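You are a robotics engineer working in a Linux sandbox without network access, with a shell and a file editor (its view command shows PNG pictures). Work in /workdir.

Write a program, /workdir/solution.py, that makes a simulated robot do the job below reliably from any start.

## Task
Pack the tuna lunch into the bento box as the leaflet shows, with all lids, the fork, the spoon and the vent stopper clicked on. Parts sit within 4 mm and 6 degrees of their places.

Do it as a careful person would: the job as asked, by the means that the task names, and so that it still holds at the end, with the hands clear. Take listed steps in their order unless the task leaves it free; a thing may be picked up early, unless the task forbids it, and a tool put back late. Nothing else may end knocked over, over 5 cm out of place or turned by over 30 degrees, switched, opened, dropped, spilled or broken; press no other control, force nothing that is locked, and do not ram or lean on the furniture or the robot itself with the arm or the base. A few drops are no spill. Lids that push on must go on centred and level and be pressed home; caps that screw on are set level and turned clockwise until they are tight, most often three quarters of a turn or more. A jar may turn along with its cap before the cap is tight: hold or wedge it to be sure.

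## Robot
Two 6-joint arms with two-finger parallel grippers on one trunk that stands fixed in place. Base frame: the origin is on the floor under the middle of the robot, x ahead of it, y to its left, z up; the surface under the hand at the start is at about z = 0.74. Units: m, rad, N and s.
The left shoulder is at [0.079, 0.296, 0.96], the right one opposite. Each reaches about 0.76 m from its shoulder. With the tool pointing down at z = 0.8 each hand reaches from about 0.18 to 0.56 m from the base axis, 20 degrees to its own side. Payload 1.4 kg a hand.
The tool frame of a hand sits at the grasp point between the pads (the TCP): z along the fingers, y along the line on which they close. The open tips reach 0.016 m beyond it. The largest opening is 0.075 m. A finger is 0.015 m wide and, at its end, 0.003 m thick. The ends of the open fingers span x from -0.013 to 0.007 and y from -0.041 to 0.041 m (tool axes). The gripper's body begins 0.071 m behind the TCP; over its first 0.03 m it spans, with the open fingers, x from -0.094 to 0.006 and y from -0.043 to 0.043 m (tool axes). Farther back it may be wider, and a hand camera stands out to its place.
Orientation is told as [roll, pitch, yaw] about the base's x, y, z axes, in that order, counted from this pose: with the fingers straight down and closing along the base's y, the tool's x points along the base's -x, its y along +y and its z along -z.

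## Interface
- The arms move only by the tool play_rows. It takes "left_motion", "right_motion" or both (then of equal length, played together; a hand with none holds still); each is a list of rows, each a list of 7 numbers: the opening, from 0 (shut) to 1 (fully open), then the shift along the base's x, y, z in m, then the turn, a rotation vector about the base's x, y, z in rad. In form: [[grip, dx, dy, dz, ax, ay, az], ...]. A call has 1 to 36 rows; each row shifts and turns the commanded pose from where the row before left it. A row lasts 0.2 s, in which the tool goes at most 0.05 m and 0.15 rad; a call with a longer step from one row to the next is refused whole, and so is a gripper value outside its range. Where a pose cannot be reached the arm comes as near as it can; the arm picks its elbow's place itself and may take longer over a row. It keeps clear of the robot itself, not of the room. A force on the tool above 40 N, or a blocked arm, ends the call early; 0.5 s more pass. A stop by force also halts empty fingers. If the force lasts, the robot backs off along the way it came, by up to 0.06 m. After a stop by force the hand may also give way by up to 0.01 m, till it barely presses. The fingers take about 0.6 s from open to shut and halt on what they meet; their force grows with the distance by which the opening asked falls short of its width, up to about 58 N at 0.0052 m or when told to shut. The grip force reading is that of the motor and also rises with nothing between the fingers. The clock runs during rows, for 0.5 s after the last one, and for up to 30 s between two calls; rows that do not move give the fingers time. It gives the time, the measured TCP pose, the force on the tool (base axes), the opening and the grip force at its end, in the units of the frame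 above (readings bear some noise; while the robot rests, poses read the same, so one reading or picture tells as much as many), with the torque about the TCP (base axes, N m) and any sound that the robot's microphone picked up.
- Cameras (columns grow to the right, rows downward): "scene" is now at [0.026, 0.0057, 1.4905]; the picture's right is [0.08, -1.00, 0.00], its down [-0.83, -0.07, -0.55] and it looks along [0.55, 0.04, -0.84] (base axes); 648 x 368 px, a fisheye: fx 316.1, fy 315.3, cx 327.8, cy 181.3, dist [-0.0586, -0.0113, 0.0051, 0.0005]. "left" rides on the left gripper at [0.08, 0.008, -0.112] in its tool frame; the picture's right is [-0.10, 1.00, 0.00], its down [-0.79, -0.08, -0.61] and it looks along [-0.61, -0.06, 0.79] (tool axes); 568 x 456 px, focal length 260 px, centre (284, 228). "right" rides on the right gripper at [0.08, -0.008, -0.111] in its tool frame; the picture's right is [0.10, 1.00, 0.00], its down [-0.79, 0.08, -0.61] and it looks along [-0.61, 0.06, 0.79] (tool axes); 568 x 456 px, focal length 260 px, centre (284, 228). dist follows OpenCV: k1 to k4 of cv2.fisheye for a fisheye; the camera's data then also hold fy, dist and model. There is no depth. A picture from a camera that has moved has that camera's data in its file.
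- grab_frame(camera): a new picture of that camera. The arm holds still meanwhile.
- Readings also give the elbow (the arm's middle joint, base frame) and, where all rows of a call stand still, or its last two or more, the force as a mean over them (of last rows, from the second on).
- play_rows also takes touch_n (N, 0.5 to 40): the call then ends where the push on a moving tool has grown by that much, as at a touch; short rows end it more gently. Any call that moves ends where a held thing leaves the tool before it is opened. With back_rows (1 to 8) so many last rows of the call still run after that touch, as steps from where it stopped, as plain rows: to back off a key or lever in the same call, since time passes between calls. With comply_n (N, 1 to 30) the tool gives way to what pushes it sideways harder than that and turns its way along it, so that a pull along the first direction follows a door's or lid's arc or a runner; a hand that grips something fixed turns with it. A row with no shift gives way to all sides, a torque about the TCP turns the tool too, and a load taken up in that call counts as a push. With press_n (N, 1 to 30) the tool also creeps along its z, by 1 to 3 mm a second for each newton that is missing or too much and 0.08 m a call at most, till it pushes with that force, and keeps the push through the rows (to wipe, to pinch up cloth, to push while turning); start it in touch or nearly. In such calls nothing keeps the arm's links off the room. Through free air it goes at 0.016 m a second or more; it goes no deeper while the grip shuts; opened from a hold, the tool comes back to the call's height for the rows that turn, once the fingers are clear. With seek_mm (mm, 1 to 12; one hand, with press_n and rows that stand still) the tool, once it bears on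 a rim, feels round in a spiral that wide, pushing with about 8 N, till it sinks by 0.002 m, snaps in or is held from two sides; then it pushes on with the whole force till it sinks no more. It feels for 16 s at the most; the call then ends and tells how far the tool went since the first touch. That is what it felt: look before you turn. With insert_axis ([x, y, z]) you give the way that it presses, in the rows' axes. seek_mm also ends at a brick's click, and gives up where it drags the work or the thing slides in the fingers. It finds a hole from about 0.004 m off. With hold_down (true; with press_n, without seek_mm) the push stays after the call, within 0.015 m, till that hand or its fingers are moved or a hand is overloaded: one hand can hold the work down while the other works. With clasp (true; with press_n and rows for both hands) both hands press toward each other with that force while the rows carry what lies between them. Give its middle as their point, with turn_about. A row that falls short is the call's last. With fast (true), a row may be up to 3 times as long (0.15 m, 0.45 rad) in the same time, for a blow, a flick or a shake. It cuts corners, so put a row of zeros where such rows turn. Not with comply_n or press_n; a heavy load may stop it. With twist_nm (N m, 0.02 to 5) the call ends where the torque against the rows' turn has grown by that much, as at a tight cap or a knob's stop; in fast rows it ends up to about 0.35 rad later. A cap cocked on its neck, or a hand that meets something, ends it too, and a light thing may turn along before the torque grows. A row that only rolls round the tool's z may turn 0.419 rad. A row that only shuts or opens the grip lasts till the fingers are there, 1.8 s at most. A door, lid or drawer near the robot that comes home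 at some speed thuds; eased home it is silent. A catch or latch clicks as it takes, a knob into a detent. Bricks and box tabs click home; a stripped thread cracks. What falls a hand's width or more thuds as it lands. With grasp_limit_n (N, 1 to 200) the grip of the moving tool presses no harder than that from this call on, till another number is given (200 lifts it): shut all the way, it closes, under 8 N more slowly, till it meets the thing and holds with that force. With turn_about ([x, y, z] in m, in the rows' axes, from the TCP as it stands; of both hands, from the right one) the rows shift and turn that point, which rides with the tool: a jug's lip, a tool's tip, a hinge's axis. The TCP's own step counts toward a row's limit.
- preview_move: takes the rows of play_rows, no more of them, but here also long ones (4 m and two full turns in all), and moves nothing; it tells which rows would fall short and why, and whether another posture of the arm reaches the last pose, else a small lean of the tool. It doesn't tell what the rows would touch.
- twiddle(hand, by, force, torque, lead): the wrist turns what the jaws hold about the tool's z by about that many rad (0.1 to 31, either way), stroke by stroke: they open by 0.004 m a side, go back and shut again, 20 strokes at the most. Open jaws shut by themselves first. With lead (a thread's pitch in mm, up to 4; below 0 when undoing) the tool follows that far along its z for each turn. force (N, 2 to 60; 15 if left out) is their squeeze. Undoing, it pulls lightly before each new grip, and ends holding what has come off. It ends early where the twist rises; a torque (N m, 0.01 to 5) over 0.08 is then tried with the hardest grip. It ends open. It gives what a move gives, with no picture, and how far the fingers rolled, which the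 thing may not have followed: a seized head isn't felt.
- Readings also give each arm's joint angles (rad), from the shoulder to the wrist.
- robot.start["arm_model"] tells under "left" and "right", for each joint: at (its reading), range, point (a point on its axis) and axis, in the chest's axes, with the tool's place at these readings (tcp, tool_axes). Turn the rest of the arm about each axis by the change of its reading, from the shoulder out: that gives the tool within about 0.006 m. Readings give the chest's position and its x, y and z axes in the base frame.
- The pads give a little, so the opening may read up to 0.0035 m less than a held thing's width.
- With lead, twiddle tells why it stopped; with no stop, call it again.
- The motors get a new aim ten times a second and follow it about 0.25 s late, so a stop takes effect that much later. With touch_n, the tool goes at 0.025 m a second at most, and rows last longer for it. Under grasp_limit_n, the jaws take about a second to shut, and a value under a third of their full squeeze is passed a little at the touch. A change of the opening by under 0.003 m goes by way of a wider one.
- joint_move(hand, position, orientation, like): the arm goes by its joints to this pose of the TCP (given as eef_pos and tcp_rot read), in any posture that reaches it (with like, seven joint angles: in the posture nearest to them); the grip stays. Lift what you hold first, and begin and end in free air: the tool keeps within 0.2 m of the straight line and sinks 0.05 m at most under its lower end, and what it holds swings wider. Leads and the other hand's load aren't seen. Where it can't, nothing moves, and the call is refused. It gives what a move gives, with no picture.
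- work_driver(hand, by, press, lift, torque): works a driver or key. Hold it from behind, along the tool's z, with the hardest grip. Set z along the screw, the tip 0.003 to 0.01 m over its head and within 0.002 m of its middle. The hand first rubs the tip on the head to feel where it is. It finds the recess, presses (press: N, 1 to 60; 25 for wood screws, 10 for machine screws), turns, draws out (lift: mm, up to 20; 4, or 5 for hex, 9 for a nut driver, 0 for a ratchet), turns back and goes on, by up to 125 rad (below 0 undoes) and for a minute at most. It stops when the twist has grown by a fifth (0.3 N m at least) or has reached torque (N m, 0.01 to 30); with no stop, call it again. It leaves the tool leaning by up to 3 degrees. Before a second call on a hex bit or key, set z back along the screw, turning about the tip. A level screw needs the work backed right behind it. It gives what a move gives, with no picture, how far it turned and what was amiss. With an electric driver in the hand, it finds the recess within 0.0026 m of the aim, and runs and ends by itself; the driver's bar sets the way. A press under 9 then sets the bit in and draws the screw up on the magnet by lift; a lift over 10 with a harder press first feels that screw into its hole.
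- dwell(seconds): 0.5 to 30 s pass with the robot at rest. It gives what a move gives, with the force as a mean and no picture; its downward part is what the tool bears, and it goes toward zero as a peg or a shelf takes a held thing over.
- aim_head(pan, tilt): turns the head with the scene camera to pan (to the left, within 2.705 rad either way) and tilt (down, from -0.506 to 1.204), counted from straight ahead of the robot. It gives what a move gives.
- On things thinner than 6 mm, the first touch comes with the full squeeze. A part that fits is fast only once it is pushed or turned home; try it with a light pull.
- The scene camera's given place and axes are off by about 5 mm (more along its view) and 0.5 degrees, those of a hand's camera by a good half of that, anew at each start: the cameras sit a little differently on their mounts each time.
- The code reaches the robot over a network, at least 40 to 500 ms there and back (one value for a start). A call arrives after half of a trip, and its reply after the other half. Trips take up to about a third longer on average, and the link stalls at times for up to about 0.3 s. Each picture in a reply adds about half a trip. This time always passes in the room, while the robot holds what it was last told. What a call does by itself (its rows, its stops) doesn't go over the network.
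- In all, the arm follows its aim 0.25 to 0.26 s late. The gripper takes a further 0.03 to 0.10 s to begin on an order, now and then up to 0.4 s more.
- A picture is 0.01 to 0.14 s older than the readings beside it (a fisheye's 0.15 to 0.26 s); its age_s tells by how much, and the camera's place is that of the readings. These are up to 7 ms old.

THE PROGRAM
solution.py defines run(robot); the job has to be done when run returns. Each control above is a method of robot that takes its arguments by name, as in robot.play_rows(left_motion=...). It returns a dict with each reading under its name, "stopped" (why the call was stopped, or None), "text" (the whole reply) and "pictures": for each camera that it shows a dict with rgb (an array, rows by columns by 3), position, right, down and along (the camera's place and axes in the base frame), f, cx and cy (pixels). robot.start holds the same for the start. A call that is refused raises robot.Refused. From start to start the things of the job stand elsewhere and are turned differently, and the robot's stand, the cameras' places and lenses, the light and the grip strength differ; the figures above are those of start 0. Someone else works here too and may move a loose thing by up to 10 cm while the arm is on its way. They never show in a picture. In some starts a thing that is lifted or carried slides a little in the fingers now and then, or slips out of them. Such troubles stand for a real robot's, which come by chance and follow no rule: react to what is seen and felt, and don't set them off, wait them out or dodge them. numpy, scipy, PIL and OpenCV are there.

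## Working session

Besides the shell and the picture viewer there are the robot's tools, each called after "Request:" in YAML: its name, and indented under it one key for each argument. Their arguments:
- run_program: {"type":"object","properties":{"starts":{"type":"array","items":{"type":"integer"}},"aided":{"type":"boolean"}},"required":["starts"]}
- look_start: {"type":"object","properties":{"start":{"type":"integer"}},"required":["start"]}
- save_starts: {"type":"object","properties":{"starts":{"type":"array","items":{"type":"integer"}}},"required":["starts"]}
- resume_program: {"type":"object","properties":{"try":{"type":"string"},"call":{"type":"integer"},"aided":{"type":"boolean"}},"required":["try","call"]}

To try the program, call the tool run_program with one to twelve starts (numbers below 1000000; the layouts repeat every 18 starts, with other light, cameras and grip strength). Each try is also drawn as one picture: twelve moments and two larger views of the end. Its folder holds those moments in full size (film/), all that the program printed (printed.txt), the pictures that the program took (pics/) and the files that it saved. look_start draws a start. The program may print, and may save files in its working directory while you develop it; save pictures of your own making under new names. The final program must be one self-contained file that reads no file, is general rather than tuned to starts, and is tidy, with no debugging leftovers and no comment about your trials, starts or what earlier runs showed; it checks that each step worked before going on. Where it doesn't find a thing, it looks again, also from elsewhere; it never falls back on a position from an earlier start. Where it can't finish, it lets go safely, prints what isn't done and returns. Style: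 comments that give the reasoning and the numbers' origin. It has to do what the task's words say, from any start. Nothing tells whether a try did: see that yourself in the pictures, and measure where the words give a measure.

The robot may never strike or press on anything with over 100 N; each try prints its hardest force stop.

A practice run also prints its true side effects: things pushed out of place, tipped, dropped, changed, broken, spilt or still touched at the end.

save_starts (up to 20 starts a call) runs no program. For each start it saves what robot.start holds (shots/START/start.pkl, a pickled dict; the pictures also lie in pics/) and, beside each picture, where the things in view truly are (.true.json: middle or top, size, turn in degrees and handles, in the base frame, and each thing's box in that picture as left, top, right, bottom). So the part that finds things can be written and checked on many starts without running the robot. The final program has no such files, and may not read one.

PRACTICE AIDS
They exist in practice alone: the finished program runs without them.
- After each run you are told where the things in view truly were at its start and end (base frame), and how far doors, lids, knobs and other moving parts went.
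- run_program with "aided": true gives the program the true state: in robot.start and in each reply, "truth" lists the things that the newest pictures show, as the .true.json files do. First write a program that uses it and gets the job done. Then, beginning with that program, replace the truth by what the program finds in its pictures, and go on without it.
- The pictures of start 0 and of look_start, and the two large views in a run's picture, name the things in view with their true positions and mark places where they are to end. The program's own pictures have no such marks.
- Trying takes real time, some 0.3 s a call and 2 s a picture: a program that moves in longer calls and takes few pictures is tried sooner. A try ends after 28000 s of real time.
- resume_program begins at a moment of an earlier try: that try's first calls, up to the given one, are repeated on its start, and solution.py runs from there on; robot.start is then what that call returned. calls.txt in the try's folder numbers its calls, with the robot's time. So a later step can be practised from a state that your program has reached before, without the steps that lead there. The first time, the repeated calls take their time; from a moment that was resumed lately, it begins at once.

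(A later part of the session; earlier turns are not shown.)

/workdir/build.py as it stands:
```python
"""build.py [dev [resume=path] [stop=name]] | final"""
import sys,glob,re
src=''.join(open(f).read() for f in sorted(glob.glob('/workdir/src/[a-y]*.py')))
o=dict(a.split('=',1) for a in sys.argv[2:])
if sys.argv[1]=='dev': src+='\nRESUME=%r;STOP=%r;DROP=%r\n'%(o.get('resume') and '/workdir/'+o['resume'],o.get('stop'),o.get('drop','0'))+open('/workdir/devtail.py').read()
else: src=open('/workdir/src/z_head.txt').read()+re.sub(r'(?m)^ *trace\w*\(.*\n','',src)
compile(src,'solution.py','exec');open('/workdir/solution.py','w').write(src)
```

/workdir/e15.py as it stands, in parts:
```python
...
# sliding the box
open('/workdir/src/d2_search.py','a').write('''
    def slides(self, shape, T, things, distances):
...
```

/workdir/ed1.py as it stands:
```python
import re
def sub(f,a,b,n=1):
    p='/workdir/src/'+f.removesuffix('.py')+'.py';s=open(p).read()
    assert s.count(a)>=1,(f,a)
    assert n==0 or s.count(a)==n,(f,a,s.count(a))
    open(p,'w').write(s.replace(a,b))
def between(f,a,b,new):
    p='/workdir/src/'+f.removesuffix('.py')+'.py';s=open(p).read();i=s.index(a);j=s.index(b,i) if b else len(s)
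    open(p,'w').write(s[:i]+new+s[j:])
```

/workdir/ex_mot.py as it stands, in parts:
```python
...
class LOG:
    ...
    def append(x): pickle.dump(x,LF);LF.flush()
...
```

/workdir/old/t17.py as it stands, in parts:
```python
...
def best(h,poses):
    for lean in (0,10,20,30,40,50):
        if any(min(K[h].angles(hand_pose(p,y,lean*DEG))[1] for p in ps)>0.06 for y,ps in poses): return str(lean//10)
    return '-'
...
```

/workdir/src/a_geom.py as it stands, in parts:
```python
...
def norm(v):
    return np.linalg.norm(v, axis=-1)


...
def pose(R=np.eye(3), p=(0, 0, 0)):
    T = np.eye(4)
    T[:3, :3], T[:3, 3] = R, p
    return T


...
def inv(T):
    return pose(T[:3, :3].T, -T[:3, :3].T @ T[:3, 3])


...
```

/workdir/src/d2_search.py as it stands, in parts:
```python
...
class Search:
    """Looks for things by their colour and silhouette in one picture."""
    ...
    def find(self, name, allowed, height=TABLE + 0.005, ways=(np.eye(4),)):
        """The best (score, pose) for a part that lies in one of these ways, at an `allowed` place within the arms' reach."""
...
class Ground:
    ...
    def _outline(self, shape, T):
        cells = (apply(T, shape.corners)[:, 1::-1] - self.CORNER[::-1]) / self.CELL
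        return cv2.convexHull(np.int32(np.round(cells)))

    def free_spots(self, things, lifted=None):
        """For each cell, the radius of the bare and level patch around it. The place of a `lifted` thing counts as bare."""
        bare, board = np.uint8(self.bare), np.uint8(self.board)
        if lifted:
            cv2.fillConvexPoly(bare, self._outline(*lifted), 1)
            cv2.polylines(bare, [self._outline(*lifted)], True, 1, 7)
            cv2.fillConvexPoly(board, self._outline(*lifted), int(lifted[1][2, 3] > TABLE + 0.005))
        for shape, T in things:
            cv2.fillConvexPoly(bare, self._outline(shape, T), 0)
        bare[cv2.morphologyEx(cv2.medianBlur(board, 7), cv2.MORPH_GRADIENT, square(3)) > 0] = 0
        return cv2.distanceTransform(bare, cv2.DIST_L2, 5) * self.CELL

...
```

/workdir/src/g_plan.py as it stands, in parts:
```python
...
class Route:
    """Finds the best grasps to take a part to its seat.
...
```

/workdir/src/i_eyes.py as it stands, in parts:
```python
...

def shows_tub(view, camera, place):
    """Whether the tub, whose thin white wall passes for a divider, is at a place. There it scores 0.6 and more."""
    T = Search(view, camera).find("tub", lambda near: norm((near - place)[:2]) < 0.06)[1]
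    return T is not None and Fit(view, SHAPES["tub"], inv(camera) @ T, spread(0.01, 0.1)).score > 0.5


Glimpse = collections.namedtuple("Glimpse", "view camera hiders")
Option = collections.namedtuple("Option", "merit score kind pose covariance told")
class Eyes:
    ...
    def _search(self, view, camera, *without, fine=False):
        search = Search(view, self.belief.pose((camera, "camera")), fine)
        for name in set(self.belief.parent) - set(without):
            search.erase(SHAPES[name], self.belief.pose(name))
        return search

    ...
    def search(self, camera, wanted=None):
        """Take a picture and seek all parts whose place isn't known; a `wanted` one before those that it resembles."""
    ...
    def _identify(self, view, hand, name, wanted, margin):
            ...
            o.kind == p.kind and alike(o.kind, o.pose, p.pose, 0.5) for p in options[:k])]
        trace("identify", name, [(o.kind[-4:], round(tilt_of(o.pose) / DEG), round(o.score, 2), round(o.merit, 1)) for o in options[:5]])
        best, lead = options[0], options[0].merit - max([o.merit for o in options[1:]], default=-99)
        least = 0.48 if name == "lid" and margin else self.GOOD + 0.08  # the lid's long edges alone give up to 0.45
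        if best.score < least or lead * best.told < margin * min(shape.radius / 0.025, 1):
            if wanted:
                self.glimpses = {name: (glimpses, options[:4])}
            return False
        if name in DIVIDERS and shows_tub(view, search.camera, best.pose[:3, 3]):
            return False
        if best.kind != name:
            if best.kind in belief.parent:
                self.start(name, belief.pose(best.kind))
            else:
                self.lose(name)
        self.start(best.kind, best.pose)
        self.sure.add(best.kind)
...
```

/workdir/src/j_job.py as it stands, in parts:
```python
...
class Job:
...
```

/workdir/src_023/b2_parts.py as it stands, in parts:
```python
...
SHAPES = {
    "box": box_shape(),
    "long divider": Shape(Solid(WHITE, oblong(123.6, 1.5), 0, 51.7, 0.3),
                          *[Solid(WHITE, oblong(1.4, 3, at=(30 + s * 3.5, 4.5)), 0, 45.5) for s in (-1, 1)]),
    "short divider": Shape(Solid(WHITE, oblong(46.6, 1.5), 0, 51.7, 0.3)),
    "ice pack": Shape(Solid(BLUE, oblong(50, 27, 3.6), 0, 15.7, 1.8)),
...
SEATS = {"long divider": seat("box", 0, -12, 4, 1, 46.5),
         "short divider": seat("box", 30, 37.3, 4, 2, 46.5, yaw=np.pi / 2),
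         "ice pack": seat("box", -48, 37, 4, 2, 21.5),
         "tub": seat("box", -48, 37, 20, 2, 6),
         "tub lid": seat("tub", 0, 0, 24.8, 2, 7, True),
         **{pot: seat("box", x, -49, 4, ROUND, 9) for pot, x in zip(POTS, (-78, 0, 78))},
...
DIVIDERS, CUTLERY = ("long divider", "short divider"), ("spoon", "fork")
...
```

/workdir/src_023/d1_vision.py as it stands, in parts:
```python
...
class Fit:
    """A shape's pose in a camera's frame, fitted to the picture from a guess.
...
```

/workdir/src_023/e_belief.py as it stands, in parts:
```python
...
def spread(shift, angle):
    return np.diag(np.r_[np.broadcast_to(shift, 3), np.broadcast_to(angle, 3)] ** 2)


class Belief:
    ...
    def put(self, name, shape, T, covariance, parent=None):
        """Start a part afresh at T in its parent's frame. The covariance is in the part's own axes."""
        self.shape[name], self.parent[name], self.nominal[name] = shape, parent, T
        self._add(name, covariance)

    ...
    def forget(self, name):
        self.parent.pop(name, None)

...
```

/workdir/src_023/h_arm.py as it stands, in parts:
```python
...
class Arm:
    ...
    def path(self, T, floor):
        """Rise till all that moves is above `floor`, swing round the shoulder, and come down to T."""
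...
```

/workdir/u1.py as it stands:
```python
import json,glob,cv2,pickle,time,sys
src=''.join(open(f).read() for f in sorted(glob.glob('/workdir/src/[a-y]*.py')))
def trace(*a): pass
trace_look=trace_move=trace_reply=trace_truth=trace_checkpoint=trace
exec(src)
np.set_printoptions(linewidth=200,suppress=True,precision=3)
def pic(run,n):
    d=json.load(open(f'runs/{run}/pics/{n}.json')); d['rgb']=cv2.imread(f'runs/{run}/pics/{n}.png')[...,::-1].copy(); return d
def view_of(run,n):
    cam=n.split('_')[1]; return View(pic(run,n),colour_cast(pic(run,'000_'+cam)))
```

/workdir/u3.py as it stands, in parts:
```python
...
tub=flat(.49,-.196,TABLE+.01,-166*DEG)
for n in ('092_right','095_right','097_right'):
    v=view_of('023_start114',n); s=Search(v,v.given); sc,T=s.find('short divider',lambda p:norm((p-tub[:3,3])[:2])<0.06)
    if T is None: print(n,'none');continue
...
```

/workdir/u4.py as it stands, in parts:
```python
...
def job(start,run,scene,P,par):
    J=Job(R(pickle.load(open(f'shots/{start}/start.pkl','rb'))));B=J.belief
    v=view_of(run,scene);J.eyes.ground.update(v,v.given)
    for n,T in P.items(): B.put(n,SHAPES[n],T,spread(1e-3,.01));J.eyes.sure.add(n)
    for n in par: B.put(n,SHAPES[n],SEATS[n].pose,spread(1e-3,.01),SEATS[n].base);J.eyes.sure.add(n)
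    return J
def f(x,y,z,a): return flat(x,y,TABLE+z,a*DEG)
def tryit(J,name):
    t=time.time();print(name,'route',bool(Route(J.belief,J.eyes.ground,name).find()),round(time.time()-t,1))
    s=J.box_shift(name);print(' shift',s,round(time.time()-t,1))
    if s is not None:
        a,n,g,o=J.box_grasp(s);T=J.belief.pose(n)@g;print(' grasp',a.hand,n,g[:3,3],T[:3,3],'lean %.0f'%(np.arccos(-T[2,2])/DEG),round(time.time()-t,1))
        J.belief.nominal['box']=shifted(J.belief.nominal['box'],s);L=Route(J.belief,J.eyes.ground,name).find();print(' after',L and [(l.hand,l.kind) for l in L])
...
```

```bash
cd /workdir; export OMP_NUM_THREADS=1 OPENBLAS_NUM_THREADS=1; cat > u5.py <<'EOF'
from u4 import *
def draw(J,out):
    B=J.belief;g=J.eyes.ground;box=B.pose('box');loose=[(SHAPES[n],B.pose(n)) for n in B.parent if n!='box' and not B.parent[n]]
    fr=g.free_spots(loose,(SHAPES['box'],box));im=np.dstack([np.uint8(np.clip(fr*2e4,0,200))+np.uint8(fr>0)*55]*3);im[g.board,0]=0
    cv2.polylines(im,[g._outline(SHAPES['box'],box)],True,(0,0,255),1)
    return cv2.resize(im[40:230,190:420][::-1,::-1],None,fx=2.5,fy=2.5,interpolation=cv2.INTER_NEAREST)
P={'box':f(.593,.094,0,-86),'ice pack':f(.63,-.14,.01,-90),'tub':f(.545,-.14,.01,-90),'onion pot':f(.38,-.007,0,0),'tub lid':f(.469,-.098,.01,83),'celery pot':f(.699,-.185,0,0),'lid':f(.476,.458,.012,-2),'celery pot lid':f(.361,-.081,.01,0)}
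a=draw(job(110,'023_start110','302_scene',P,['long divider','short divider']),0)
b=draw(job(117,'023_start117','700_scene',{'box':f(.493,.162,0,-94),'stopper':f(.603,.181,0,0)},list(SEATS)[:-1]),0)
cv2.imwrite('/tmp/a.png',np.hstack([a,b]))
EOF
python u5.py
```

```text
(no output)
```

View /tmp/a.png

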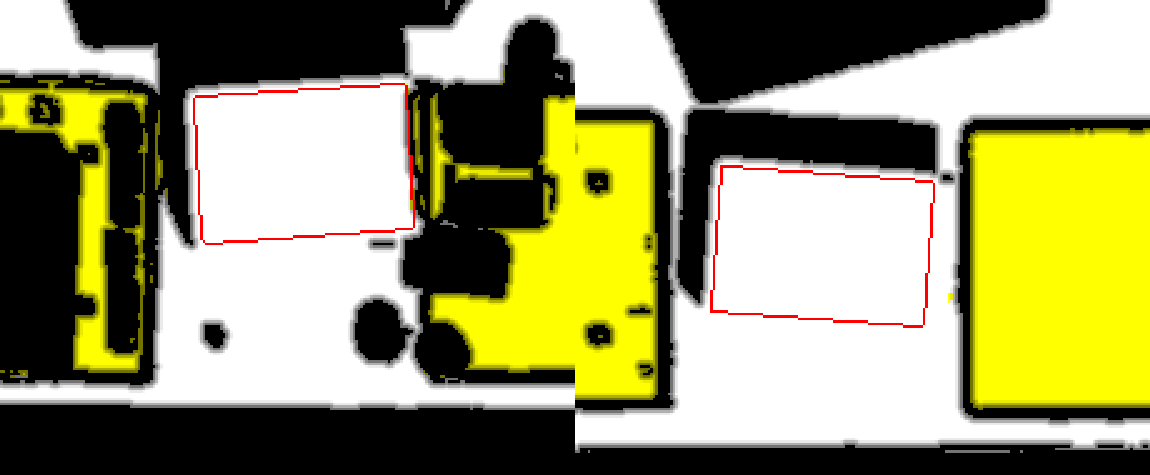

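```bash
cd /workdir; export OMP_NUM_THREADS=1 OPENBLAS_NUM_THREADS=1; cat > e16.py <<'EOF'
from ed1 import *
sub('d2_search','''The place of a `lifted` thing counts as bare."""''','''The place of a `lifted` thing counts as bare,
        and so does what it hides or shades: 1 cm all round, or 5 cm for the tall box."""''')
sub('d2_search','cv2.polylines(bare, [self._outline(*lifted)], True, 1, 7)','cv2.polylines(bare, [self._outline(*lifted)], True, 1, 37 if lifted[0] is SHAPES["box"] else 7)')
EOF
python e16.py; cat > u6.py <<'EOF'
from u4 import *
def rest(J):
    # every later part, started from a handy place
    out=[]
    for k in list(SEATS)[2:]:
        B=J.belief; B.put(k,SHAPES[k],f(.45,.45,.012,0) if k=='lid' else f(.42,.29,.016,0) if k in CUTLERY else f(.38,.2,0,0) if k=='stopper' else f(.42,-.22,.01,-90),spread(1e-3,.01))
        out.append((k,len(Route(B,J.eyes.ground,k).find() or [])));B.put(k,SHAPES[k],SEATS[k].pose,spread(1e-3,.01),SEATS[k].base)
    print(out)
P={'box':f(.593,.094,0,-86),'ice pack':f(.63,-.14,.01,-90),'tub':f(.545,-.14,.01,-90),'onion pot':f(.38,-.007,0,0),'tub lid':f(.469,-.098,.01,83),'celery pot':f(.699,-.185,0,0),'lid':f(.476,.458,.012,-2),'celery pot lid':f(.361,-.081,.01,0)}
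J=job(110,'023_start110','302_scene',P,['long divider','short divider']);tryit(J,'ice pack')
for n in P:
    if n!='box': J.belief.forget(n)
rest(J)
EOF
timeout 200 python u6.py & 
cat > u7.py <<'EOF'
from u1 import *
import os
# the tub test on true dividers, and on the tub
for run in sorted(glob.glob('runs/02[23]_start*')):
    run=run[5:];out=[]
    fs=sorted(os.path.basename(x)[:-4] for x in glob.glob(f'runs/{run}/pics/0[2378]?_left.png'))
    for n in fs:
        v=view_of(run,n);s=Search(v,v.given);T=s.find('tub',lambda p:p[1]>0.22)[1]
        if T is not None: out.append(Fit(v,SHAPES['tub'],inv(v.given)@T,spread(0.01,0.1)).score)
    print(run,len(fs),'%.2f'%max(out,default=0),end='; ')
for n in ('092_right','095_right','097_right'):
    v=view_of('023_start114',n);print(shows_tub(v,v.given,np.array([.49,-.222,.74])),end=' ')
EOF
timeout 200 python u7.py; wait
```

```text
ice pack route False 0.4
 shift [-0.042  0.017  0.   ] 2.7
 grasp left box [-0.035 -0.086  0.056] [0.504 0.123 0.796] lean 0 3.6
 after [('right', np.int64(0)), ('right', np.int64(2)), ('left', np.int64(2)), ('left', np.int64(1))]
[('ice pack', 2), ('tub', 2), ('tub lid', 4), ('mayonnaise pot', 2), ('celery pot', 2), ('onion pot', 2), ('mayonnaise pot lid', 4), ('celery pot lid', 2), ('onion pot lid', 2), ('crackers', 2), ('lid', 2), ('spoon', 0), ('fork', 2), ('stopper', 2)]
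022_start100 7 0.37; 022_start101 7 0.33; 022_start102 6 0.24; 022_start103 7 0.29; 022_start104 5 0.36; 022_start105 3 0.45; 022_start106 7 0.32; 022_start107 7 0.39; 022_start108 6 0.45; 022_start109 4 0.46; 023_start110 5 0.22; 023_start111 7 0.47; 023_start112 6 0.43; 023_start113 7 0.67; 023_start114 7 0.40; 023_start115 8 0.52; 023_start116 4 0.37; 023_start117 7 0.52; True True True 
```

```bash
cd /workdir; export OMP_NUM_THREADS=1 OPENBLAS_NUM_THREADS=1; cat > u7.py <<'EOF'
from u1 import *
import os
for run in sorted(glob.glob('runs/02[23]_start*')):
    run=run[5:];out=[]
    fs=sorted(os.path.basename(x)[:-4] for x in glob.glob(f'runs/{run}/pics/0[2378]?_left.png'))
    for n in fs:
        v=view_of(run,n);s=Search(v,v.given);sc,T=s.find('tub',lambda p:p[1]>0.22)
        if T is not None:
            F=Fit(v,SHAPES['tub'],inv(v.given)@T,spread(0.01,0.1))
            if F.score>0.44: print(run,n,'find %.2f fit %.2f merit %.0f len %.2f'%(sc,F.score,F.merit,F.length),T[:2,3])
EOF
timeout 200 python u7.py; grep -h "identif" runs/020_start8*/trace.txt | grep -i "short divider" | cut -c1-130 | head -8; grep -n "trace('ident" src/i_eyes.py | cut -c1-200
```

```text
022_start105 032_left find 0.31 fit 0.45 merit 18 len 0.36 [0.272 0.646]
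022_start108 031_left find 0.32 fit 0.45 merit 17 len 0.34 [0.63  0.441]
022_start109 031_left find 0.34 fit 0.46 merit 14 len 0.27 [0.269 0.785]
023_start111 030_left find 0.29 fit 0.47 merit 19 len 0.33 [0.29  0.669]
023_start113 079_left find 0.26 fit 0.67 merit 78 len 0.63 [0.256 0.74 ]
023_start115 035_left find 0.32 fit 0.52 merit 30 len 0.42 [0.248 0.651]
023_start117 079_left find 0.20 fit 0.52 merit 49 len 0.66 [0.531 0.571]
79 identify short divider ((ider 4 0.650 47.300))
76 identify short divider ((ider 2 0.560 40.200))
66 identify short divider ((ider 3 0.700 53.400))
63 identify short divider ((ider 3 0.660 55.200))
59 identify short divider ((ider 3 0.670 49.900))
24 identify short divider ((ider 2 0.520 33.000))
24 identify short divider ((ider 3 0.580 43.700))
60 identify short divider ((ider 3 0.630 50.700))
```

```bash
cd /workdir; export OMP_NUM_THREADS=1 OPENBLAS_NUM_THREADS=1; cat > e17.py <<'EOF'
from ed1 import *
between('i_eyes','def shows_tub(','Glimpse = collections','''def shows_tub(search, place):
    """Whether the tub, whose thin white wall passes for the short divider, is at a place. It scores 0.6 and more."""
    T = search.find("tub", lambda near: norm((near - place)[:2]) < 0.05)[1]
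    return T is not None and Fit(search.view, SHAPES["tub"], inv(search.camera) @ T, spread(0.01, 0.1)).score > 0.57


''')
sub('i_eyes','if name in DIVIDERS and shows_tub(view, search.camera, best.pose[:3, 3]):','if name == "short divider" and shows_tub(self._search(view, hand, name, "tub"), best.pose[:3, 3]):')
EOF
python e17.py; python - <<'EOF'
from u1 import *
for n in ('092_right','095_right','097_right'):
    v=view_of('023_start114',n);print(shows_tub(Search(v,v.given),np.array([.49,-.222,.74])),end=' ')
EOF
python build.py dev
```

```text
True True True 
```

Request:
run_program:
  starts: [110,114,117]
  aided: true

```text
start 110: the program ran to its end; ended at 1509 s after 752 calls; force stops 0; side effects: none; picture: runs/025_start110/film.png
truly, at the start (base frame, m): bento box middle [0.532, 0.106, 0.771], turned -86.0 degrees; long divider middle [0.531, 0.344, 0.776], turned 0.0 degrees; short divider middle [0.672, 0.488, 0.776], turned -90.0 degrees; ice pack middle [0.63, -0.14, 0.758], turned -90.0 degrees; tuna salad tub middle [0.545, -0.14, 0.766], turned -90.0 degrees; mayonnaise pot middle [0.468, -0.352, 0.77], turned -45.0 degrees; celery pot middle [0.699, -0.185, 0.76], turned -18.0 degrees; onion pot middle [0.38, -0.007, 0.76], turned -166.0 degrees; salad tub lid middle [0.469, -0.098, 0.755], turned 83.0 degrees; mayonnaise pot lid middle [0.47, -0.444, 0.745], turned -68.0 degrees; celery pot lid middle [0.361, -0.081, 0.755], turned 132.0 degrees; onion pot lid middle [0.373, -0.283, 0.755], turned 53.0 degrees; bento lid middle [0.501, 0.463, 0.767], turned 0.0 degrees; lunch fork middle [0.456, 0.295, 0.762], turned 0.0 degrees; lunch spoon middle [0.606, 0.295, 0.762], turned 0.0 degrees; vent stopper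 middle [0.381, 0.186, 0.748], turned 177.0 degrees
truly, at the end (base frame, m): bento box middle [0.529, 0.112, 0.771], turned -87.0 degrees; bento lid middle [0.529, 0.112, 0.812], turned -87.0 degrees; lunch fork middle [0.474, 0.109, 0.814], turned -87.0 degrees; lunch spoon middle [0.584, 0.115, 0.814], turned -87.0 degrees; vent stopper middle [0.535, 0.012, 0.809], turned 123.0 degrees; checked napkin middle [0.461, -0.582, 0.755], its own corners [[0.486, -0.549, 0.741], [0.522, -0.675, 0.741], [0.487, -0.539, 0.749], [0.402, -0.487, 0.741]], 31% lying open; food board middle [0.505, -0.21, 0.745], turned -90.0 degrees

start 114: the program ran to its end; ended at 1154 s after 544 calls; force stops 0; side effects: none; picture: runs/025_start114/film.png
truly, at the start (base frame, m): bento box middle [0.302, 0.051, 0.771], turned -69.0 degrees; long divider middle [0.346, 0.3, 0.776], turned -1.0 degrees; short divider middle [0.488, 0.442, 0.776], turned -91.0 degrees; ice pack middle [0.496, -0.083, 0.754], turned 83.0 degrees; tuna salad tub middle [0.49, -0.196, 0.766], turned -166.0 degrees; cracker pack middle [0.369, -0.144, 0.772], turned 77.0 degrees; mayonnaise pot middle [0.366, -0.285, 0.77], turned -167.0 degrees; celery pot middle [0.542, -0.335, 0.765], turned -179.0 degrees; onion pot middle [0.321, -0.21, 0.77], turned 81.0 degrees; salad tub lid middle [0.419, -0.41, 0.754], turned 37.0 degrees; mayonnaise pot lid middle [0.267, -0.329, 0.755], turned -52.0 degrees; celery pot lid middle [0.283, -0.48, 0.745], turned -67.0 degrees; onion pot lid middle [0.215, -0.183, 0.755], turned -161.0 degrees; bento lid middle [0.276, 0.493, 0.767], turned 101.0 degrees; lunch fork middle [0.27, 0.252, 0.762], turned -1.0 degrees; lunch spoon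 middle [0.42, 0.25, 0.762], turned -1.0 degrees
truly, at the end (base frame, m): bento box middle [0.303, 0.051, 0.771], turned -70.0 degrees; bento lid middle [0.302, 0.051, 0.813], turned -70.0 degrees; lunch fork middle [0.25, 0.034, 0.815], turned -71.0 degrees; lunch spoon middle [0.354, 0.07, 0.815], turned -71.0 degrees; vent stopper middle [0.336, -0.043, 0.81], turned -92.0 degrees; food board middle [0.355, -0.26, 0.745], turned -90.0 degrees; checked napkin middle [0.311, -0.632, 0.755], its own corners [[0.336, -0.599, 0.741], [0.372, -0.725, 0.741], [0.337, -0.589, 0.749], [0.252, -0.537, 0.741]], 31% lying open; lid board middle [0.346, 0.369, 0.751], turned -91.0 degrees

start 117: the program ran to its end; ended at 1218 s after 645 calls; force stops 0; side effects: none; picture: runs/025_start117/film.png
truly, at the start (base frame, m): bento box middle [0.475, 0.168, 0.771], turned -95.0 degrees; long divider middle [0.468, 0.425, 0.776], turned 0.0 degrees; short divider middle [0.609, 0.568, 0.776], turned -90.0 degrees; ice pack middle [0.61, -0.173, 0.758], turned -74.0 degrees; tuna salad tub middle [0.413, -0.209, 0.766], turned -74.0 degrees; cracker pack middle [0.651, -0.28, 0.767], turned -179.0 degrees; mayonnaise pot middle [0.694, -0.145, 0.76], turned -167.0 degrees; celery pot middle [0.477, -0.343, 0.76], turned 3.0 degrees; onion pot middle [0.327, 0.066, 0.76], turned -7.0 degrees; salad tub lid middle [0.495, -0.23, 0.755], turned -90.0 degrees; mayonnaise pot lid middle [0.298, -0.225, 0.755], turned 2.0 degrees; celery pot lid middle [0.423, -0.081, 0.755], turned 34.0 degrees; onion pot lid middle [0.295, -0.084, 0.755], turned -135.0 degrees; bento lid middle [0.438, 0.544, 0.767], turned 0.0 degrees; lunch fork middle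 [0.392, 0.376, 0.762], turned 0.0 degrees; lunch spoon middle [0.543, 0.375, 0.762], turned 0.0 degrees
truly, at the end (base frame, m): bento box middle [0.483, 0.165, 0.771], turned -94.0 degrees; bento lid middle [0.483, 0.165, 0.812], turned -94.0 degrees; lunch fork middle [0.428, 0.17, 0.814], turned -94.0 degrees; lunch spoon middle [0.537, 0.161, 0.814], turned -95.0 degrees; vent stopper middle [0.475, 0.065, 0.809], turned -144.0 degrees; checked napkin middle [0.411, -0.532, 0.755], its own corners [[0.436, -0.498, 0.741], [0.472, -0.625, 0.741], [0.437, -0.489, 0.749], [0.352, -0.437, 0.741]], 31% lying open; lid board middle [0.468, 0.494, 0.751], turned -90.0 degrees; food board middle [0.455, -0.16, 0.745], turned -90.0 degrees
```

```bash
cd /workdir; python build.py final; for s in 110 114 117; do grep "=====" runs/025_start$s/trace.txt | sed -n '1p;4p;8p;12p;$p' | cut -c1-90; grep -i "slide \|slid <\|trouble" runs/025_start$s/trace.txt | cut -c1-140 | head -12; tail -1 runs/025_start$s/trace.txt | cut -c1-150; ls -l --time-style=full-iso runs/025_start$s/solution.py runs/025_start$s/trace.txt runs/025_start$s/film.png | awk '{print $7,$9}'; done; uptime; ps aux --sort=-%cpu | head -4 | cut -c1-150; grep -c "trace" solution.py; python -m pyflakes solution.py 2>&1 | head
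```

```text
0 ===== long divider sim 0 real 0 cpu 1
180 ===== tub sim 409 real 708 cpu 65
371 ===== onion pot sim 798 real 1408 cpu 104
502 ===== crackers sim 1036 real 1873 cpu 117
703 ===== stopper sim 1400 real 2423 cpu 139
112 TROUBLE ice pack no way was found to take it to its place 
122 slide [-0.  0.  0.]
122 slide grasp left box <[-35.  -86.5  56. ] [180.   0. 180.]>
137 slid <[526.1 107.7 739.8] [  0.    0.  -87.2]>
137 TROUBLE ice pack no way was found to take it to its place 
545 TROUBLE lid it slipped out of the fingers 
593 TROUBLE spoon it has gone from its place 
752 END sim 1508 real 2578 cpu 153 MB 248
00:00:00.000000000 runs/025_start110/film.png
15:07:06.053111172 runs/025_start110/solution.py
15:50:05.225675731 runs/025_start110/trace.txt
0 ===== long divider sim 0 real 0 cpu 1
128 ===== tub sim 293 real 510 cpu 30
245 ===== onion pot sim 542 real 966 cpu 44
353 ===== crackers sim 760 real 1390 cpu 61
501 ===== stopper sim 1051 real 1933 cpu 72
355 TROUBLE crackers it has gone from its place 
544 END sim 1154 real 2112 cpu 78 MB 199
00:00:00.000000000 runs/025_start114/film.png
15:07:05.419370271 runs/025_start114/solution.py
15:42:18.124002138 runs/025_start114/trace.txt
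0 ===== long divider sim 0 real 0 cpu 1
194 ===== tub sim 380 real 698 cpu 60
351 ===== onion pot sim 700 real 1265 cpu 83
448 ===== crackers sim 858 real 1578 cpu 93
607 ===== stopper sim 1127 real 2133 cpu 104
166 TROUBLE ice pack it has gone from its place 
645 END sim 1218 real 2243 cpu 117 MB 205
00:00:00.000000000 runs/025_start117/film.png
15:07:04.362525778 runs/025_start117/solution.py
15:44:28.072117475 runs/025_start117/trace.txt
 15:51:51 up 22:25,  0 users,  load average: 0.06, 0.06, 0.08
USER       PID %CPU %MEM    VSZ   RSS TTY      STAT START   TIME COMMAND
root      9469  0.5  0.0      0     0 ?        I    11:32   1:20 [kdamond.0]
root         1  0.4  0.3  67968 15104 ?        S<Ll Dec22   5:50 /process_api --firecracker-init --addr 0.0.0.0:2024 --max-ws-buffer-size 32768 --bloc
0
python3.13: No module named pyflakes
```

```bash
cd /workdir; for d in runs/020_start8[0-4] runs/019_start6[234] runs/021_start84; do tail -1 $d/trace.txt | cut -c1-60; done; python -c "import solution; print('ok', solution.Job.PATIENCE)"
```

```text
660 END sim 1248 real 1820 cpu 109 MB 257
741 END sim 1575 real 2363 cpu 199 MB 216
532 END sim 961 real 1537 cpu 122 MB 277
648 END sim 1523 real 2405 cpu 397 MB 265
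919 END sim 2161 real 3300 cpu 562 MB 477
915 END sim 2140 real 3300 cpu 636 MB 262
749 END sim 1660 real 2303 cpu 161 MB 256
569 END sim 1013 real 1158 cpu 11 MB 186
ok 2600
```

Request:
run_program:
  starts: [127,128,129,130,131,132,133,134,135,136]
  aided: false

```text
start 127: the program ran to its end; ended at 1143 s after 590 calls; force stops 0; side effects: none; picture: runs/026_start127/film.png
truly, at the start (base frame, m): bento box middle [0.505, 0.183, 0.771], turned -98.0 degrees; long divider middle [0.469, 0.435, 0.776], turned 7.0 degrees; short divider middle [0.59, 0.595, 0.776], turned -83.0 degrees; ice pack middle [0.47, -0.208, 0.758], turned -100.0 degrees; tuna salad tub middle [0.46, -0.347, 0.761], turned 164.0 degrees; cracker pack middle [0.341, -0.333, 0.767], turned 8.0 degrees; mayonnaise pot middle [0.302, -0.114, 0.77], turned -24.0 degrees; celery pot middle [0.681, -0.115, 0.76], turned 129.0 degrees; onion pot middle [0.374, -0.231, 0.77], turned -142.0 degrees; salad tub lid middle [0.589, -0.301, 0.755], turned 116.0 degrees; mayonnaise pot lid middle [0.373, -0.131, 0.755], turned 179.0 degrees; celery pot lid middle [0.322, -0.024, 0.755], turned 70.0 degrees; onion pot lid middle [0.292, 0.054, 0.745], turned 72.0 degrees; bento lid middle [0.424, 0.549, 0.767], turned 7.0 degrees; lunch fork middle [0.4, 0.376, 0.762], turned 7.0 degrees; lunch spoon middle [0.549, 0.396, 0.762], turned 7.0 degrees
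truly, at the end (base frame, m): bento box middle [0.509, 0.183, 0.771], turned -98.0 degrees; bento lid middle [0.509, 0.183, 0.813], turned -98.0 degrees; lunch fork middle [0.455, 0.192, 0.815], turned -98.0 degrees; lunch spoon middle [0.564, 0.176, 0.815], turned -99.0 degrees; vent stopper middle [0.495, 0.084, 0.81], turned -133.0 degrees; checked napkin middle [0.411, -0.532, 0.755], its own corners [[0.436, -0.499, 0.741], [0.472, -0.625, 0.741], [0.437, -0.489, 0.749], [0.352, -0.437, 0.741]], 31% lying open; lid board middle [0.459, 0.503, 0.751], turned -83.0 degrees; food board middle [0.446, -0.163, 0.745], turned -89.0 degrees
ice pack: it has gone from its place
The lunch is packed.

start 128: the program ran to its end; ended at 1241 s after 667 calls; force stops 0; side effects: none; picture: runs/026_start128/film.png
truly, at the start (base frame, m): bento box middle [0.532, 0.106, 0.771], turned -86.0 degrees; long divider middle [0.531, 0.344, 0.776], turned 0.0 degrees; short divider middle [0.672, 0.488, 0.776], turned -90.0 degrees; ice pack middle [0.63, -0.14, 0.758], turned -90.0 degrees; tuna salad tub middle [0.545, -0.14, 0.766], turned -90.0 degrees; cracker pack middle [0.551, -0.367, 0.769], turned 67.0 degrees; mayonnaise pot middle [0.468, -0.352, 0.77], turned -45.0 degrees; celery pot middle [0.699, -0.185, 0.76], turned -18.0 degrees; onion pot middle [0.38, -0.007, 0.76], turned -166.0 degrees; salad tub lid middle [0.469, -0.098, 0.755], turned 83.0 degrees; mayonnaise pot lid middle [0.47, -0.444, 0.745], turned -68.0 degrees; celery pot lid middle [0.361, -0.081, 0.755], turned 132.0 degrees; onion pot lid middle [0.373, -0.283, 0.755], turned 53.0 degrees; bento lid middle [0.501, 0.463, 0.767], turned 0.0 degrees; lunch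 fork middle [0.456, 0.295, 0.762], turned 0.0 degrees; lunch spoon middle [0.606, 0.295, 0.762], turned 0.0 degrees
truly, at the end (base frame, m): bento box middle [0.533, 0.105, 0.771], turned -86.0 degrees; bento lid middle [0.533, 0.105, 0.812], turned -86.0 degrees; lunch fork middle [0.478, 0.102, 0.814], turned -86.0 degrees; lunch spoon middle [0.588, 0.109, 0.814], turned -86.0 degrees; vent stopper middle [0.54, 0.005, 0.809], turned -88.0 degrees; checked napkin middle [0.461, -0.582, 0.755], its own corners [[0.486, -0.549, 0.741], [0.522, -0.675, 0.741], [0.487, -0.539, 0.749], [0.402, -0.487, 0.741]], 31% lying open; food board middle [0.505, -0.21, 0.745], turned -90.0 degrees
short divider: it has slid in the fingers
crackers: it has slid in the fingers
spoon: it has gone from its place
The lunch is packed.

start 129: the program ran to its end; ended at 1130 s after 573 calls; force stops 0; side effects: none; picture: runs/026_start129/film.png
truly, at the start (base frame, m): bento box middle [0.431, 0.053, 0.771], turned -94.0 degrees; long divider middle [0.4, 0.294, 0.776], turned 2.0 degrees; short divider middle [0.537, 0.442, 0.776], turned -88.0 degrees; ice pack middle [0.641, -0.219, 0.748], turned 23.0 degrees; tuna salad tub middle [0.488, -0.152, 0.766], turned -91.0 degrees; cracker pack middle [0.555, -0.365, 0.772], turned -54.0 degrees; mayonnaise pot middle [0.304, -0.258, 0.77], turned -55.0 degrees; celery pot middle [0.363, -0.439, 0.76], turned -58.0 degrees; onion pot middle [0.464, -0.435, 0.76], turned 3.0 degrees; salad tub lid middle [0.5, -0.264, 0.755], turned -13.0 degrees; mayonnaise pot lid middle [0.251, 0.03, 0.745], turned 53.0 degrees; celery pot lid middle [0.299, -0.349, 0.755], turned -2.0 degrees; onion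 pot lid middle [0.306, -0.129, 0.755], turned -156.0 degrees; bento lid middle [0.378, 0.473, 0.767], turned -77.0 degrees; lunch fork middle [0.326, 0.243, 0.762], turned 2.0 degrees; lunch spoon middle [0.476, 0.248, 0.762], turned 2.0 degrees
truly, at the end (base frame, m): bento box middle [0.435, 0.053, 0.771], turned -94.0 degrees; bento lid middle [0.435, 0.053, 0.812], turned -94.0 degrees; lunch fork middle [0.38, 0.057, 0.814], turned -94.0 degrees; lunch spoon middle [0.49, 0.05, 0.814], turned -94.0 degrees; vent stopper middle [0.428, -0.047, 0.809], turned 162.0 degrees; food board middle [0.405, -0.26, 0.745], turned -90.0 degrees; checked napkin middle [0.361, -0.632, 0.755], its own corners [[0.386, -0.599, 0.741], [0.422, -0.725, 0.741], [0.387, -0.589, 0.749], [0.302, -0.537, 0.741]], 31% lying open; lid board middle [0.398, 0.363, 0.751], turned -88.0 degrees
The lunch is packed.

start 130: the program ran to its end; ended at 1871 s after 710 calls; force stops 0; side effects: none; picture: runs/026_start130/film.png
truly, at the start (base frame, m): bento box middle [0.331, 0.085, 0.771], turned -162.0 degrees; long divider middle [0.369, 0.335, 0.776], turned 3.0 degrees; short divider middle [0.503, 0.485, 0.776], turned -87.0 degrees; ice pack middle [0.49, -0.153, 0.758], turned -174.0 degrees; tuna salad tub middle [0.395, -0.19, 0.766], turned -90.0 degrees; cracker pack middle [0.453, -0.434, 0.767], turned 78.0 degrees; celery pot middle [0.289, -0.33, 0.77], turned 61.0 degrees; onion pot middle [0.274, -0.158, 0.77], turned 47.0 degrees; salad tub lid middle [0.395, -0.33, 0.755], turned -90.0 degrees; mayonnaise pot lid middle [0.366, -0.442, 0.745], turned -11.0 degrees; celery pot lid middle [0.269, -0.249, 0.755], turned -136.0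 degrees; onion pot lid middle [0.506, -0.296, 0.755], turned 116.0 degrees; bento lid middle [0.319, 0.505, 0.767], turned -175.0 degrees; lunch fork middle [0.296, 0.282, 0.762], turned 3.0 degrees; lunch spoon middle [0.446, 0.289, 0.762], turned 3.0 degrees; vent stopper middle [0.585, 0.435, 0.748], turned -173.0 degrees
truly, at the end (base frame, m): bento box middle [0.332, 0.083, 0.771], turned -163.0 degrees; bento lid middle [0.332, 0.083, 0.812], turned -163.0 degrees; lunch fork middle [0.296, 0.282, 0.762], turned 3.0 degrees; lunch spoon middle [0.353, 0.029, 0.818], turned -163.0 degrees; food board middle [0.355, -0.26, 0.745], turned -90.0 degrees; checked napkin middle [0.311, -0.632, 0.755], its own corners [[0.336, -0.598, 0.741], [0.372, -0.725, 0.741], [0.337, -0.589, 0.749], [0.252, -0.537, 0.741]], 31% lying open; lid board middle [0.366, 0.404, 0.751], turned -87.0 degrees
mayonnaise pot: it has slid in the fingers
spoon: the fingers didn't close on it properly
spoon: no way was found to take it to its place
spoon: no way was found to take it to its place
spoon: no way was found to take it to its place
spoon: no way was found to take it to its place
spoon: it has gone from its place
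spoon: it isn't where it seemed to be
spoon: no way was found to take it to its place
spoon: no way was found to take it to its place
spoon: it has gone from its place
spoon: it isn't where it seemed to be
spoon: the fingers didn't close on it properly
spoon: the fingers didn't close on it properly
spoon: no way was found to take it to its place
spoon: no way was found to take it to its place
Not done: spoon, fork, stopper

start 131: the program ran to its end; ended at 1082 s after 374 calls; force stops 0; side effects: none; picture: runs/026_start131/film.png
truly, at the start (base frame, m): bento box middle [0.413, 0.155, 0.771], turned 3.0 degrees; long divider middle [0.343, 0.449, 0.776], turned -1.0 degrees; short divider middle [0.487, 0.59, 0.776], turned -91.0 degrees; ice pack middle [0.553, -0.113, 0.755], turned -33.0 degrees; tuna salad tub middle [0.372, -0.07, 0.766], turned -157.0 degrees; cracker pack middle [0.249, -0.086, 0.772], turned -176.0 degrees; mayonnaise pot middle [0.218, -0.286, 0.76], turned -156.0 degrees; celery pot middle [0.235, -0.209, 0.77], turned -79.0 degrees; onion pot middle [0.249, -0.008, 0.77], turned -130.0 degrees; salad tub lid middle [0.395, -0.18, 0.755], turned -90.0 degrees; mayonnaise pot lid middle [0.484, -0.261, 0.753], turned 14.0 degrees; celery pot lid middle [0.219, 0.1, 0.745], turned 165.0 degrees; onion pot lid middle [0.218, 0.209, 0.745], turned -22.0 degrees; bento lid middle [0.311, 0.63, 0.767], turned -132.0 degrees; lunch fork middle [0.267, 0.401, 0.762], turned -1.0 degrees; lunch spoon middle [0.417, 0.398, 0.762], turned -1.0 degrees
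truly, at the end (base frame, m): bento box middle [0.388, 0.253, 0.776], turned 29.0 degrees; long divider middle [0.391, 0.244, 0.775], turned 29.0 degrees; short divider middle [0.487, 0.59, 0.776], turned -91.0 degrees; ice pack middle [0.553, -0.113, 0.755], turned -33.0 degrees; tuna salad tub middle [0.372, -0.07, 0.766], turned -157.0 degrees; cracker pack middle [0.249, -0.086, 0.772], turned -176.0 degrees; mayonnaise pot middle [0.218, -0.286, 0.76], turned -156.0 degrees; celery pot middle [0.235, -0.209, 0.77], turned -79.0 degrees; onion pot middle [0.249, -0.008, 0.77], turned -130.0 degrees; salad tub lid middle [0.395, -0.18, 0.755], turned -90.0 degrees; mayonnaise pot lid middle [0.484, -0.261, 0.753], turned 14.0 degrees; celery pot lid middle [0.219, 0.1, 0.745], turned 165.0 degrees; onion pot lid middle [0.218, 0.209, 0.745], turned -22.0 degrees; bento lid middle [0.311, 0.63, 0.767], turned -132.0 degrees; lunch fork middle [0.267, 0.401, 0.762], turned -1.0 degrees; lunch spoon middle [0.417, 0.402, 0.762], turned 7.0 degrees
short divider: it isn't where it seemed to be
short divider: it isn't where it seemed to be
short divider: the fingers didn't close on it properly
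short divider: its seat can't be seen
short divider: its seat can't be seen
short divider: its seat can't be seen
short divider: its seat can't be seen
short divider: its seat can't be seen
short divider: its seat can't be seen
short divider: its seat can't be seen
short divider: its seat can't be seen
short divider: it isn't where it seemed to be
short divider: it has gone from its place
short divider: the fingers didn't close on it properly
short divider: it isn't where it seemed to be
Not done: short divider, ice pack, tub, tub lid, mayonnaise pot, celery pot, onion pot, mayonnaise pot lid, celery pot lid, onion pot lid, crackers, lid, spoon, fork, stopper

start 132: the program ran to its end; ended at 854 s after 507 calls; force stops 0; side effects: none; picture: runs/026_start132/film.png
truly, at the start (base frame, m): bento box middle [0.302, 0.051, 0.771], turned -69.0 degrees; long divider middle [0.346, 0.3, 0.776], turned -1.0 degrees; short divider middle [0.488, 0.442, 0.776], turned -91.0 degrees; ice pack middle [0.496, -0.083, 0.754], turned 83.0 degrees; tuna salad tub middle [0.49, -0.196, 0.766], turned -166.0 degrees; cracker pack middle [0.369, -0.144, 0.772], turned 77.0 degrees; mayonnaise pot middle [0.366, -0.285, 0.77], turned -167.0 degrees; celery pot middle [0.542, -0.335, 0.765], turned -179.0 degrees; onion pot middle [0.321, -0.21, 0.77], turned 81.0 degrees; salad tub lid middle [0.419, -0.41, 0.754], turned 37.0 degrees; mayonnaise pot lid middle [0.267, -0.329, 0.755], turned -52.0 degrees; celery pot lid middle [0.283, -0.48, 0.745], turned -67.0 degrees; onion pot lid middle [0.215, -0.183, 0.755], turned -161.0 degrees; bento lid middle [0.276, 0.493, 0.767], turned 101.0 degrees; lunch fork middle [0.27, 0.252, 0.762], turned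 -1.0 degrees; lunch spoon middle [0.42, 0.25, 0.762], turned -1.0 degrees
truly, at the end (base frame, m): bento box middle [0.302, 0.05, 0.771], turned -70.0 degrees; bento lid middle [0.302, 0.05, 0.812], turned -70.0 degrees; lunch fork middle [0.25, 0.032, 0.814], turned -69.0 degrees; lunch spoon middle [0.353, 0.07, 0.814], turned -70.0 degrees; vent stopper middle [0.337, -0.043, 0.809], turned -81.0 degrees; food board middle [0.355, -0.26, 0.745], turned -90.0 degrees; checked napkin middle [0.311, -0.632, 0.755], its own corners [[0.336, -0.599, 0.741], [0.372, -0.725, 0.741], [0.337, -0.589, 0.749], [0.252, -0.537, 0.741]], 31% lying open; lid board middle [0.346, 0.369, 0.751], turned -91.0 degrees
The lunch is packed.

start 133: the program ran to its end; ended at 910 s after 523 calls; force stops 0; side effects: none; picture: runs/026_start133/film.png
truly, at the start (base frame, m): bento box middle [0.312, 0.092, 0.771], turned -2.0 degrees; long divider middle [0.367, 0.304, 0.776], turned -3.0 degrees; short divider middle [0.515, 0.441, 0.776], turned -93.0 degrees; ice pack middle [0.516, 0.147, 0.748], turned -104.0 degrees; tuna salad tub middle [0.318, -0.168, 0.766], turned 175.0 degrees; mayonnaise pot middle [0.452, -0.086, 0.76], turned 69.0 degrees; celery pot middle [0.411, -0.207, 0.77], turned -124.0 degrees; onion pot middle [0.315, -0.262, 0.77], turned -148.0 degrees; salad tub lid middle [0.477, -0.287, 0.755], turned -170.0 degrees; mayonnaise pot lid middle [0.228, -0.259, 0.755], turned 88.0 degrees; celery pot lid middle [0.449, -0.369, 0.755], turned -70.0 degrees; onion pot lid middle [0.334, -0.417, 0.752], turned -174.0 degrees; bento lid middle [0.343, 0.424, 0.767], turned -3.0 degrees; lunch fork middle [0.289, 0.258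, 0.762], turned -3.0 degrees; lunch spoon middle [0.439, 0.251, 0.762], turned -3.0 degrees; vent stopper middle [0.534, 0.249, 0.758], turned -127.0 degrees
truly, at the end (base frame, m): bento box middle [0.312, 0.092, 0.771], turned -2.0 degrees; bento lid middle [0.312, 0.092, 0.812], turned -2.0 degrees; lunch fork middle [0.309, 0.037, 0.814], turned -2.0 degrees; lunch spoon middle [0.314, 0.147, 0.814], turned -2.0 degrees; vent stopper middle [0.412, 0.088, 0.809], turned 11.0 degrees; food board middle [0.355, -0.26, 0.745], turned -90.0 degrees; checked napkin middle [0.311, -0.632, 0.755], its own corners [[0.336, -0.599, 0.741], [0.372, -0.725, 0.741], [0.337, -0.589, 0.749], [0.252, -0.537, 0.741]], 31% lying open; lid board middle [0.371, 0.373, 0.751], turned -93.0 degrees
The lunch is packed.

start 134: the program ran to its end; ended at 1146 s after 588 calls; force stops 0; side effects: none; picture: runs/026_start134/film.png
truly, at the start (base frame, m): bento box middle [0.439, 0.055, 0.771], turned 173.0 degrees; long divider middle [0.395, 0.363, 0.776], turned -2.0 degrees; short divider middle [0.541, 0.501, 0.776], turned -92.0 degrees; ice pack middle [0.53, -0.14, 0.758], turned -90.0 degrees; tuna salad tub middle [0.445, -0.14, 0.766], turned -90.0 degrees; cracker pack middle [0.613, -0.24, 0.762], turned 142.0 degrees; mayonnaise pot middle [0.254, -0.389, 0.76], turned 89.0 degrees; celery pot middle [0.353, -0.247, 0.77], turned -81.0 degrees; onion pot middle [0.241, 0.069, 0.76], turned -72.0 degrees; salad tub lid middle [0.44, -0.392, 0.751], turned 115.0 degrees; mayonnaise pot lid middle [0.326, -0.34, 0.755], turned 70.0 degrees; celery pot lid middle [0.439, -0.258, 0.755], turned 63.0 degrees; onion pot lid middle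 [0.247, -0.039, 0.745], turned -118.0 degrees; bento lid middle [0.37, 0.483, 0.767], turned -2.0 degrees; lunch fork middle [0.318, 0.316, 0.762], turned -2.0 degrees; lunch spoon middle [0.468, 0.311, 0.762], turned -2.0 degrees
truly, at the end (base frame, m): bento box middle [0.442, 0.057, 0.771], turned 173.0 degrees; bento lid middle [0.442, 0.057, 0.812], turned 173.0 degrees; lunch fork middle [0.45, 0.111, 0.814], turned 173.0 degrees; lunch spoon middle [0.436, 0.002, 0.814], turned 173.0 degrees; vent stopper middle [0.343, 0.069, 0.809], turned -83.0 degrees; checked napkin middle [0.361, -0.582, 0.755], its own corners [[0.386, -0.549, 0.741], [0.422, -0.675, 0.741], [0.387, -0.539, 0.749], [0.302, -0.487, 0.741]], 31% lying open; food board middle [0.405, -0.21, 0.745], turned -90.0 degrees; lid board middle [0.398, 0.432, 0.751], turned -92.0 degrees
tub: it has gone from its place
The lunch is packed.

start 135: the program ran to its end; ended at 1285 s after 607 calls; force stops 0; side effects: none; picture: runs/026_start135/film.png
truly, at the start (base frame, m): bento box middle [0.475, 0.168, 0.771], turned -95.0 degrees; long divider middle [0.468, 0.424, 0.776], turned 0.0 degrees; short divider middle [0.609, 0.568, 0.776], turned -90.0 degrees; ice pack middle [0.61, -0.173, 0.758], turned -74.0 degrees; tuna salad tub middle [0.413, -0.209, 0.766], turned -74.0 degrees; cracker pack middle [0.651, -0.28, 0.767], turned -179.0 degrees; mayonnaise pot middle [0.694, -0.145, 0.76], turned -167.0 degrees; celery pot middle [0.477, -0.343, 0.76], turned 3.0 degrees; onion pot middle [0.327, 0.066, 0.76], turned -7.0 degrees; salad tub lid middle [0.495, -0.23, 0.755], turned -90.0 degrees; mayonnaise pot lid middle [0.298, -0.225, 0.755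], turned 2.0 degrees; celery pot lid middle [0.423, -0.081, 0.755], turned 34.0 degrees; onion pot lid middle [0.295, -0.084, 0.755], turned -135.0 degrees; bento lid middle [0.439, 0.543, 0.767], turned 0.0 degrees; lunch fork middle [0.393, 0.376, 0.762], turned 0.0 degrees; lunch spoon middle [0.543, 0.375, 0.762], turned 0.0 degrees
truly, at the end (base frame, m): bento box middle [0.451, 0.166, 0.771], turned -96.0 degrees; bento lid middle [0.451, 0.166, 0.813], turned -96.0 degrees; lunch fork middle [0.396, 0.172, 0.815], turned -96.0 degrees; lunch spoon middle [0.506, 0.161, 0.815], turned -96.0 degrees; vent stopper middle [0.441, 0.067, 0.81], turned -129.0 degrees; checked napkin middle [0.411, -0.532, 0.755], its own corners [[0.436, -0.499, 0.741], [0.472, -0.625, 0.741], [0.437, -0.489, 0.749], [0.352, -0.437, 0.741]], 31% lying open; lid board middle [0.469, 0.493, 0.751], turned -90.0 degrees; food board middle [0.455, -0.16, 0.745], turned -90.0 degrees
stopper: no way was found to take it to its place
stopper: no way was found to take it to its place
The lunch is packed.

start 136: the program ran to its end; ended at 917 s after 517 calls; force stops 0; side effects: none; picture: runs/026_start136/film.png
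truly, at the start (base frame, m): bento box middle [0.344, 0.044, 0.771], turned -76.0 degrees; long divider middle [0.365, 0.297, 0.776], turned 5.0 degrees; short divider middle [0.493, 0.452, 0.776], turned -85.0 degrees; ice pack middle [0.513, -0.102, 0.756], turned 83.0 degrees; tuna salad tub middle [0.501, -0.242, 0.766], turned 84.0 degrees; cracker pack middle [0.311, -0.43, 0.767], turned 5.0 degrees; mayonnaise pot middle [0.267, -0.235, 0.77], turned 47.0 degrees; celery pot middle [0.23, -0.449, 0.76], turned 176.0 degrees; onion pot middle [0.576, -0.269, 0.76], turned -111.0 degrees; salad tub lid middle [0.437, -0.415, 0.754], turned 115.0 degrees; mayonnaise pot lid middle [0.22, -0.322, 0.755], turned -108.0 degrees; celery pot lid middle [0.23, -0.16, 0.755], turned 114.0 degrees; onion pot lid middle [0.297, -0.34, 0.755], turned -63.0 degrees; bento lid middle [0.318, 0.48, 0.767], turned 124.0 degrees; lunch fork middle [0.293, 0.241, 0.762], turned 5.0 degrees; lunch spoon middle [0.443, 0.254, 0.762], turned 5.0 degrees
truly, at the end (base frame, m): bento box middle [0.345, 0.044, 0.771], turned -76.0 degrees; bento lid middle [0.345, 0.044, 0.812], turned -76.0 degrees; lunch fork middle [0.291, 0.031, 0.814], turned -76.0 degrees; lunch spoon middle [0.398, 0.057, 0.814], turned -76.0 degrees; vent stopper middle [0.368, -0.053, 0.809], turned 17.0 degrees; food board middle [0.355, -0.26, 0.745], turned -90.0 degrees; checked napkin middle [0.311, -0.632, 0.755], its own corners [[0.336, -0.599, 0.741], [0.372, -0.725, 0.741], [0.337, -0.589, 0.749], [0.252, -0.537, 0.741]], 31% lying open; lid board middle [0.359, 0.365, 0.751], turned -85.0 degrees
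The lunch is packed.
```

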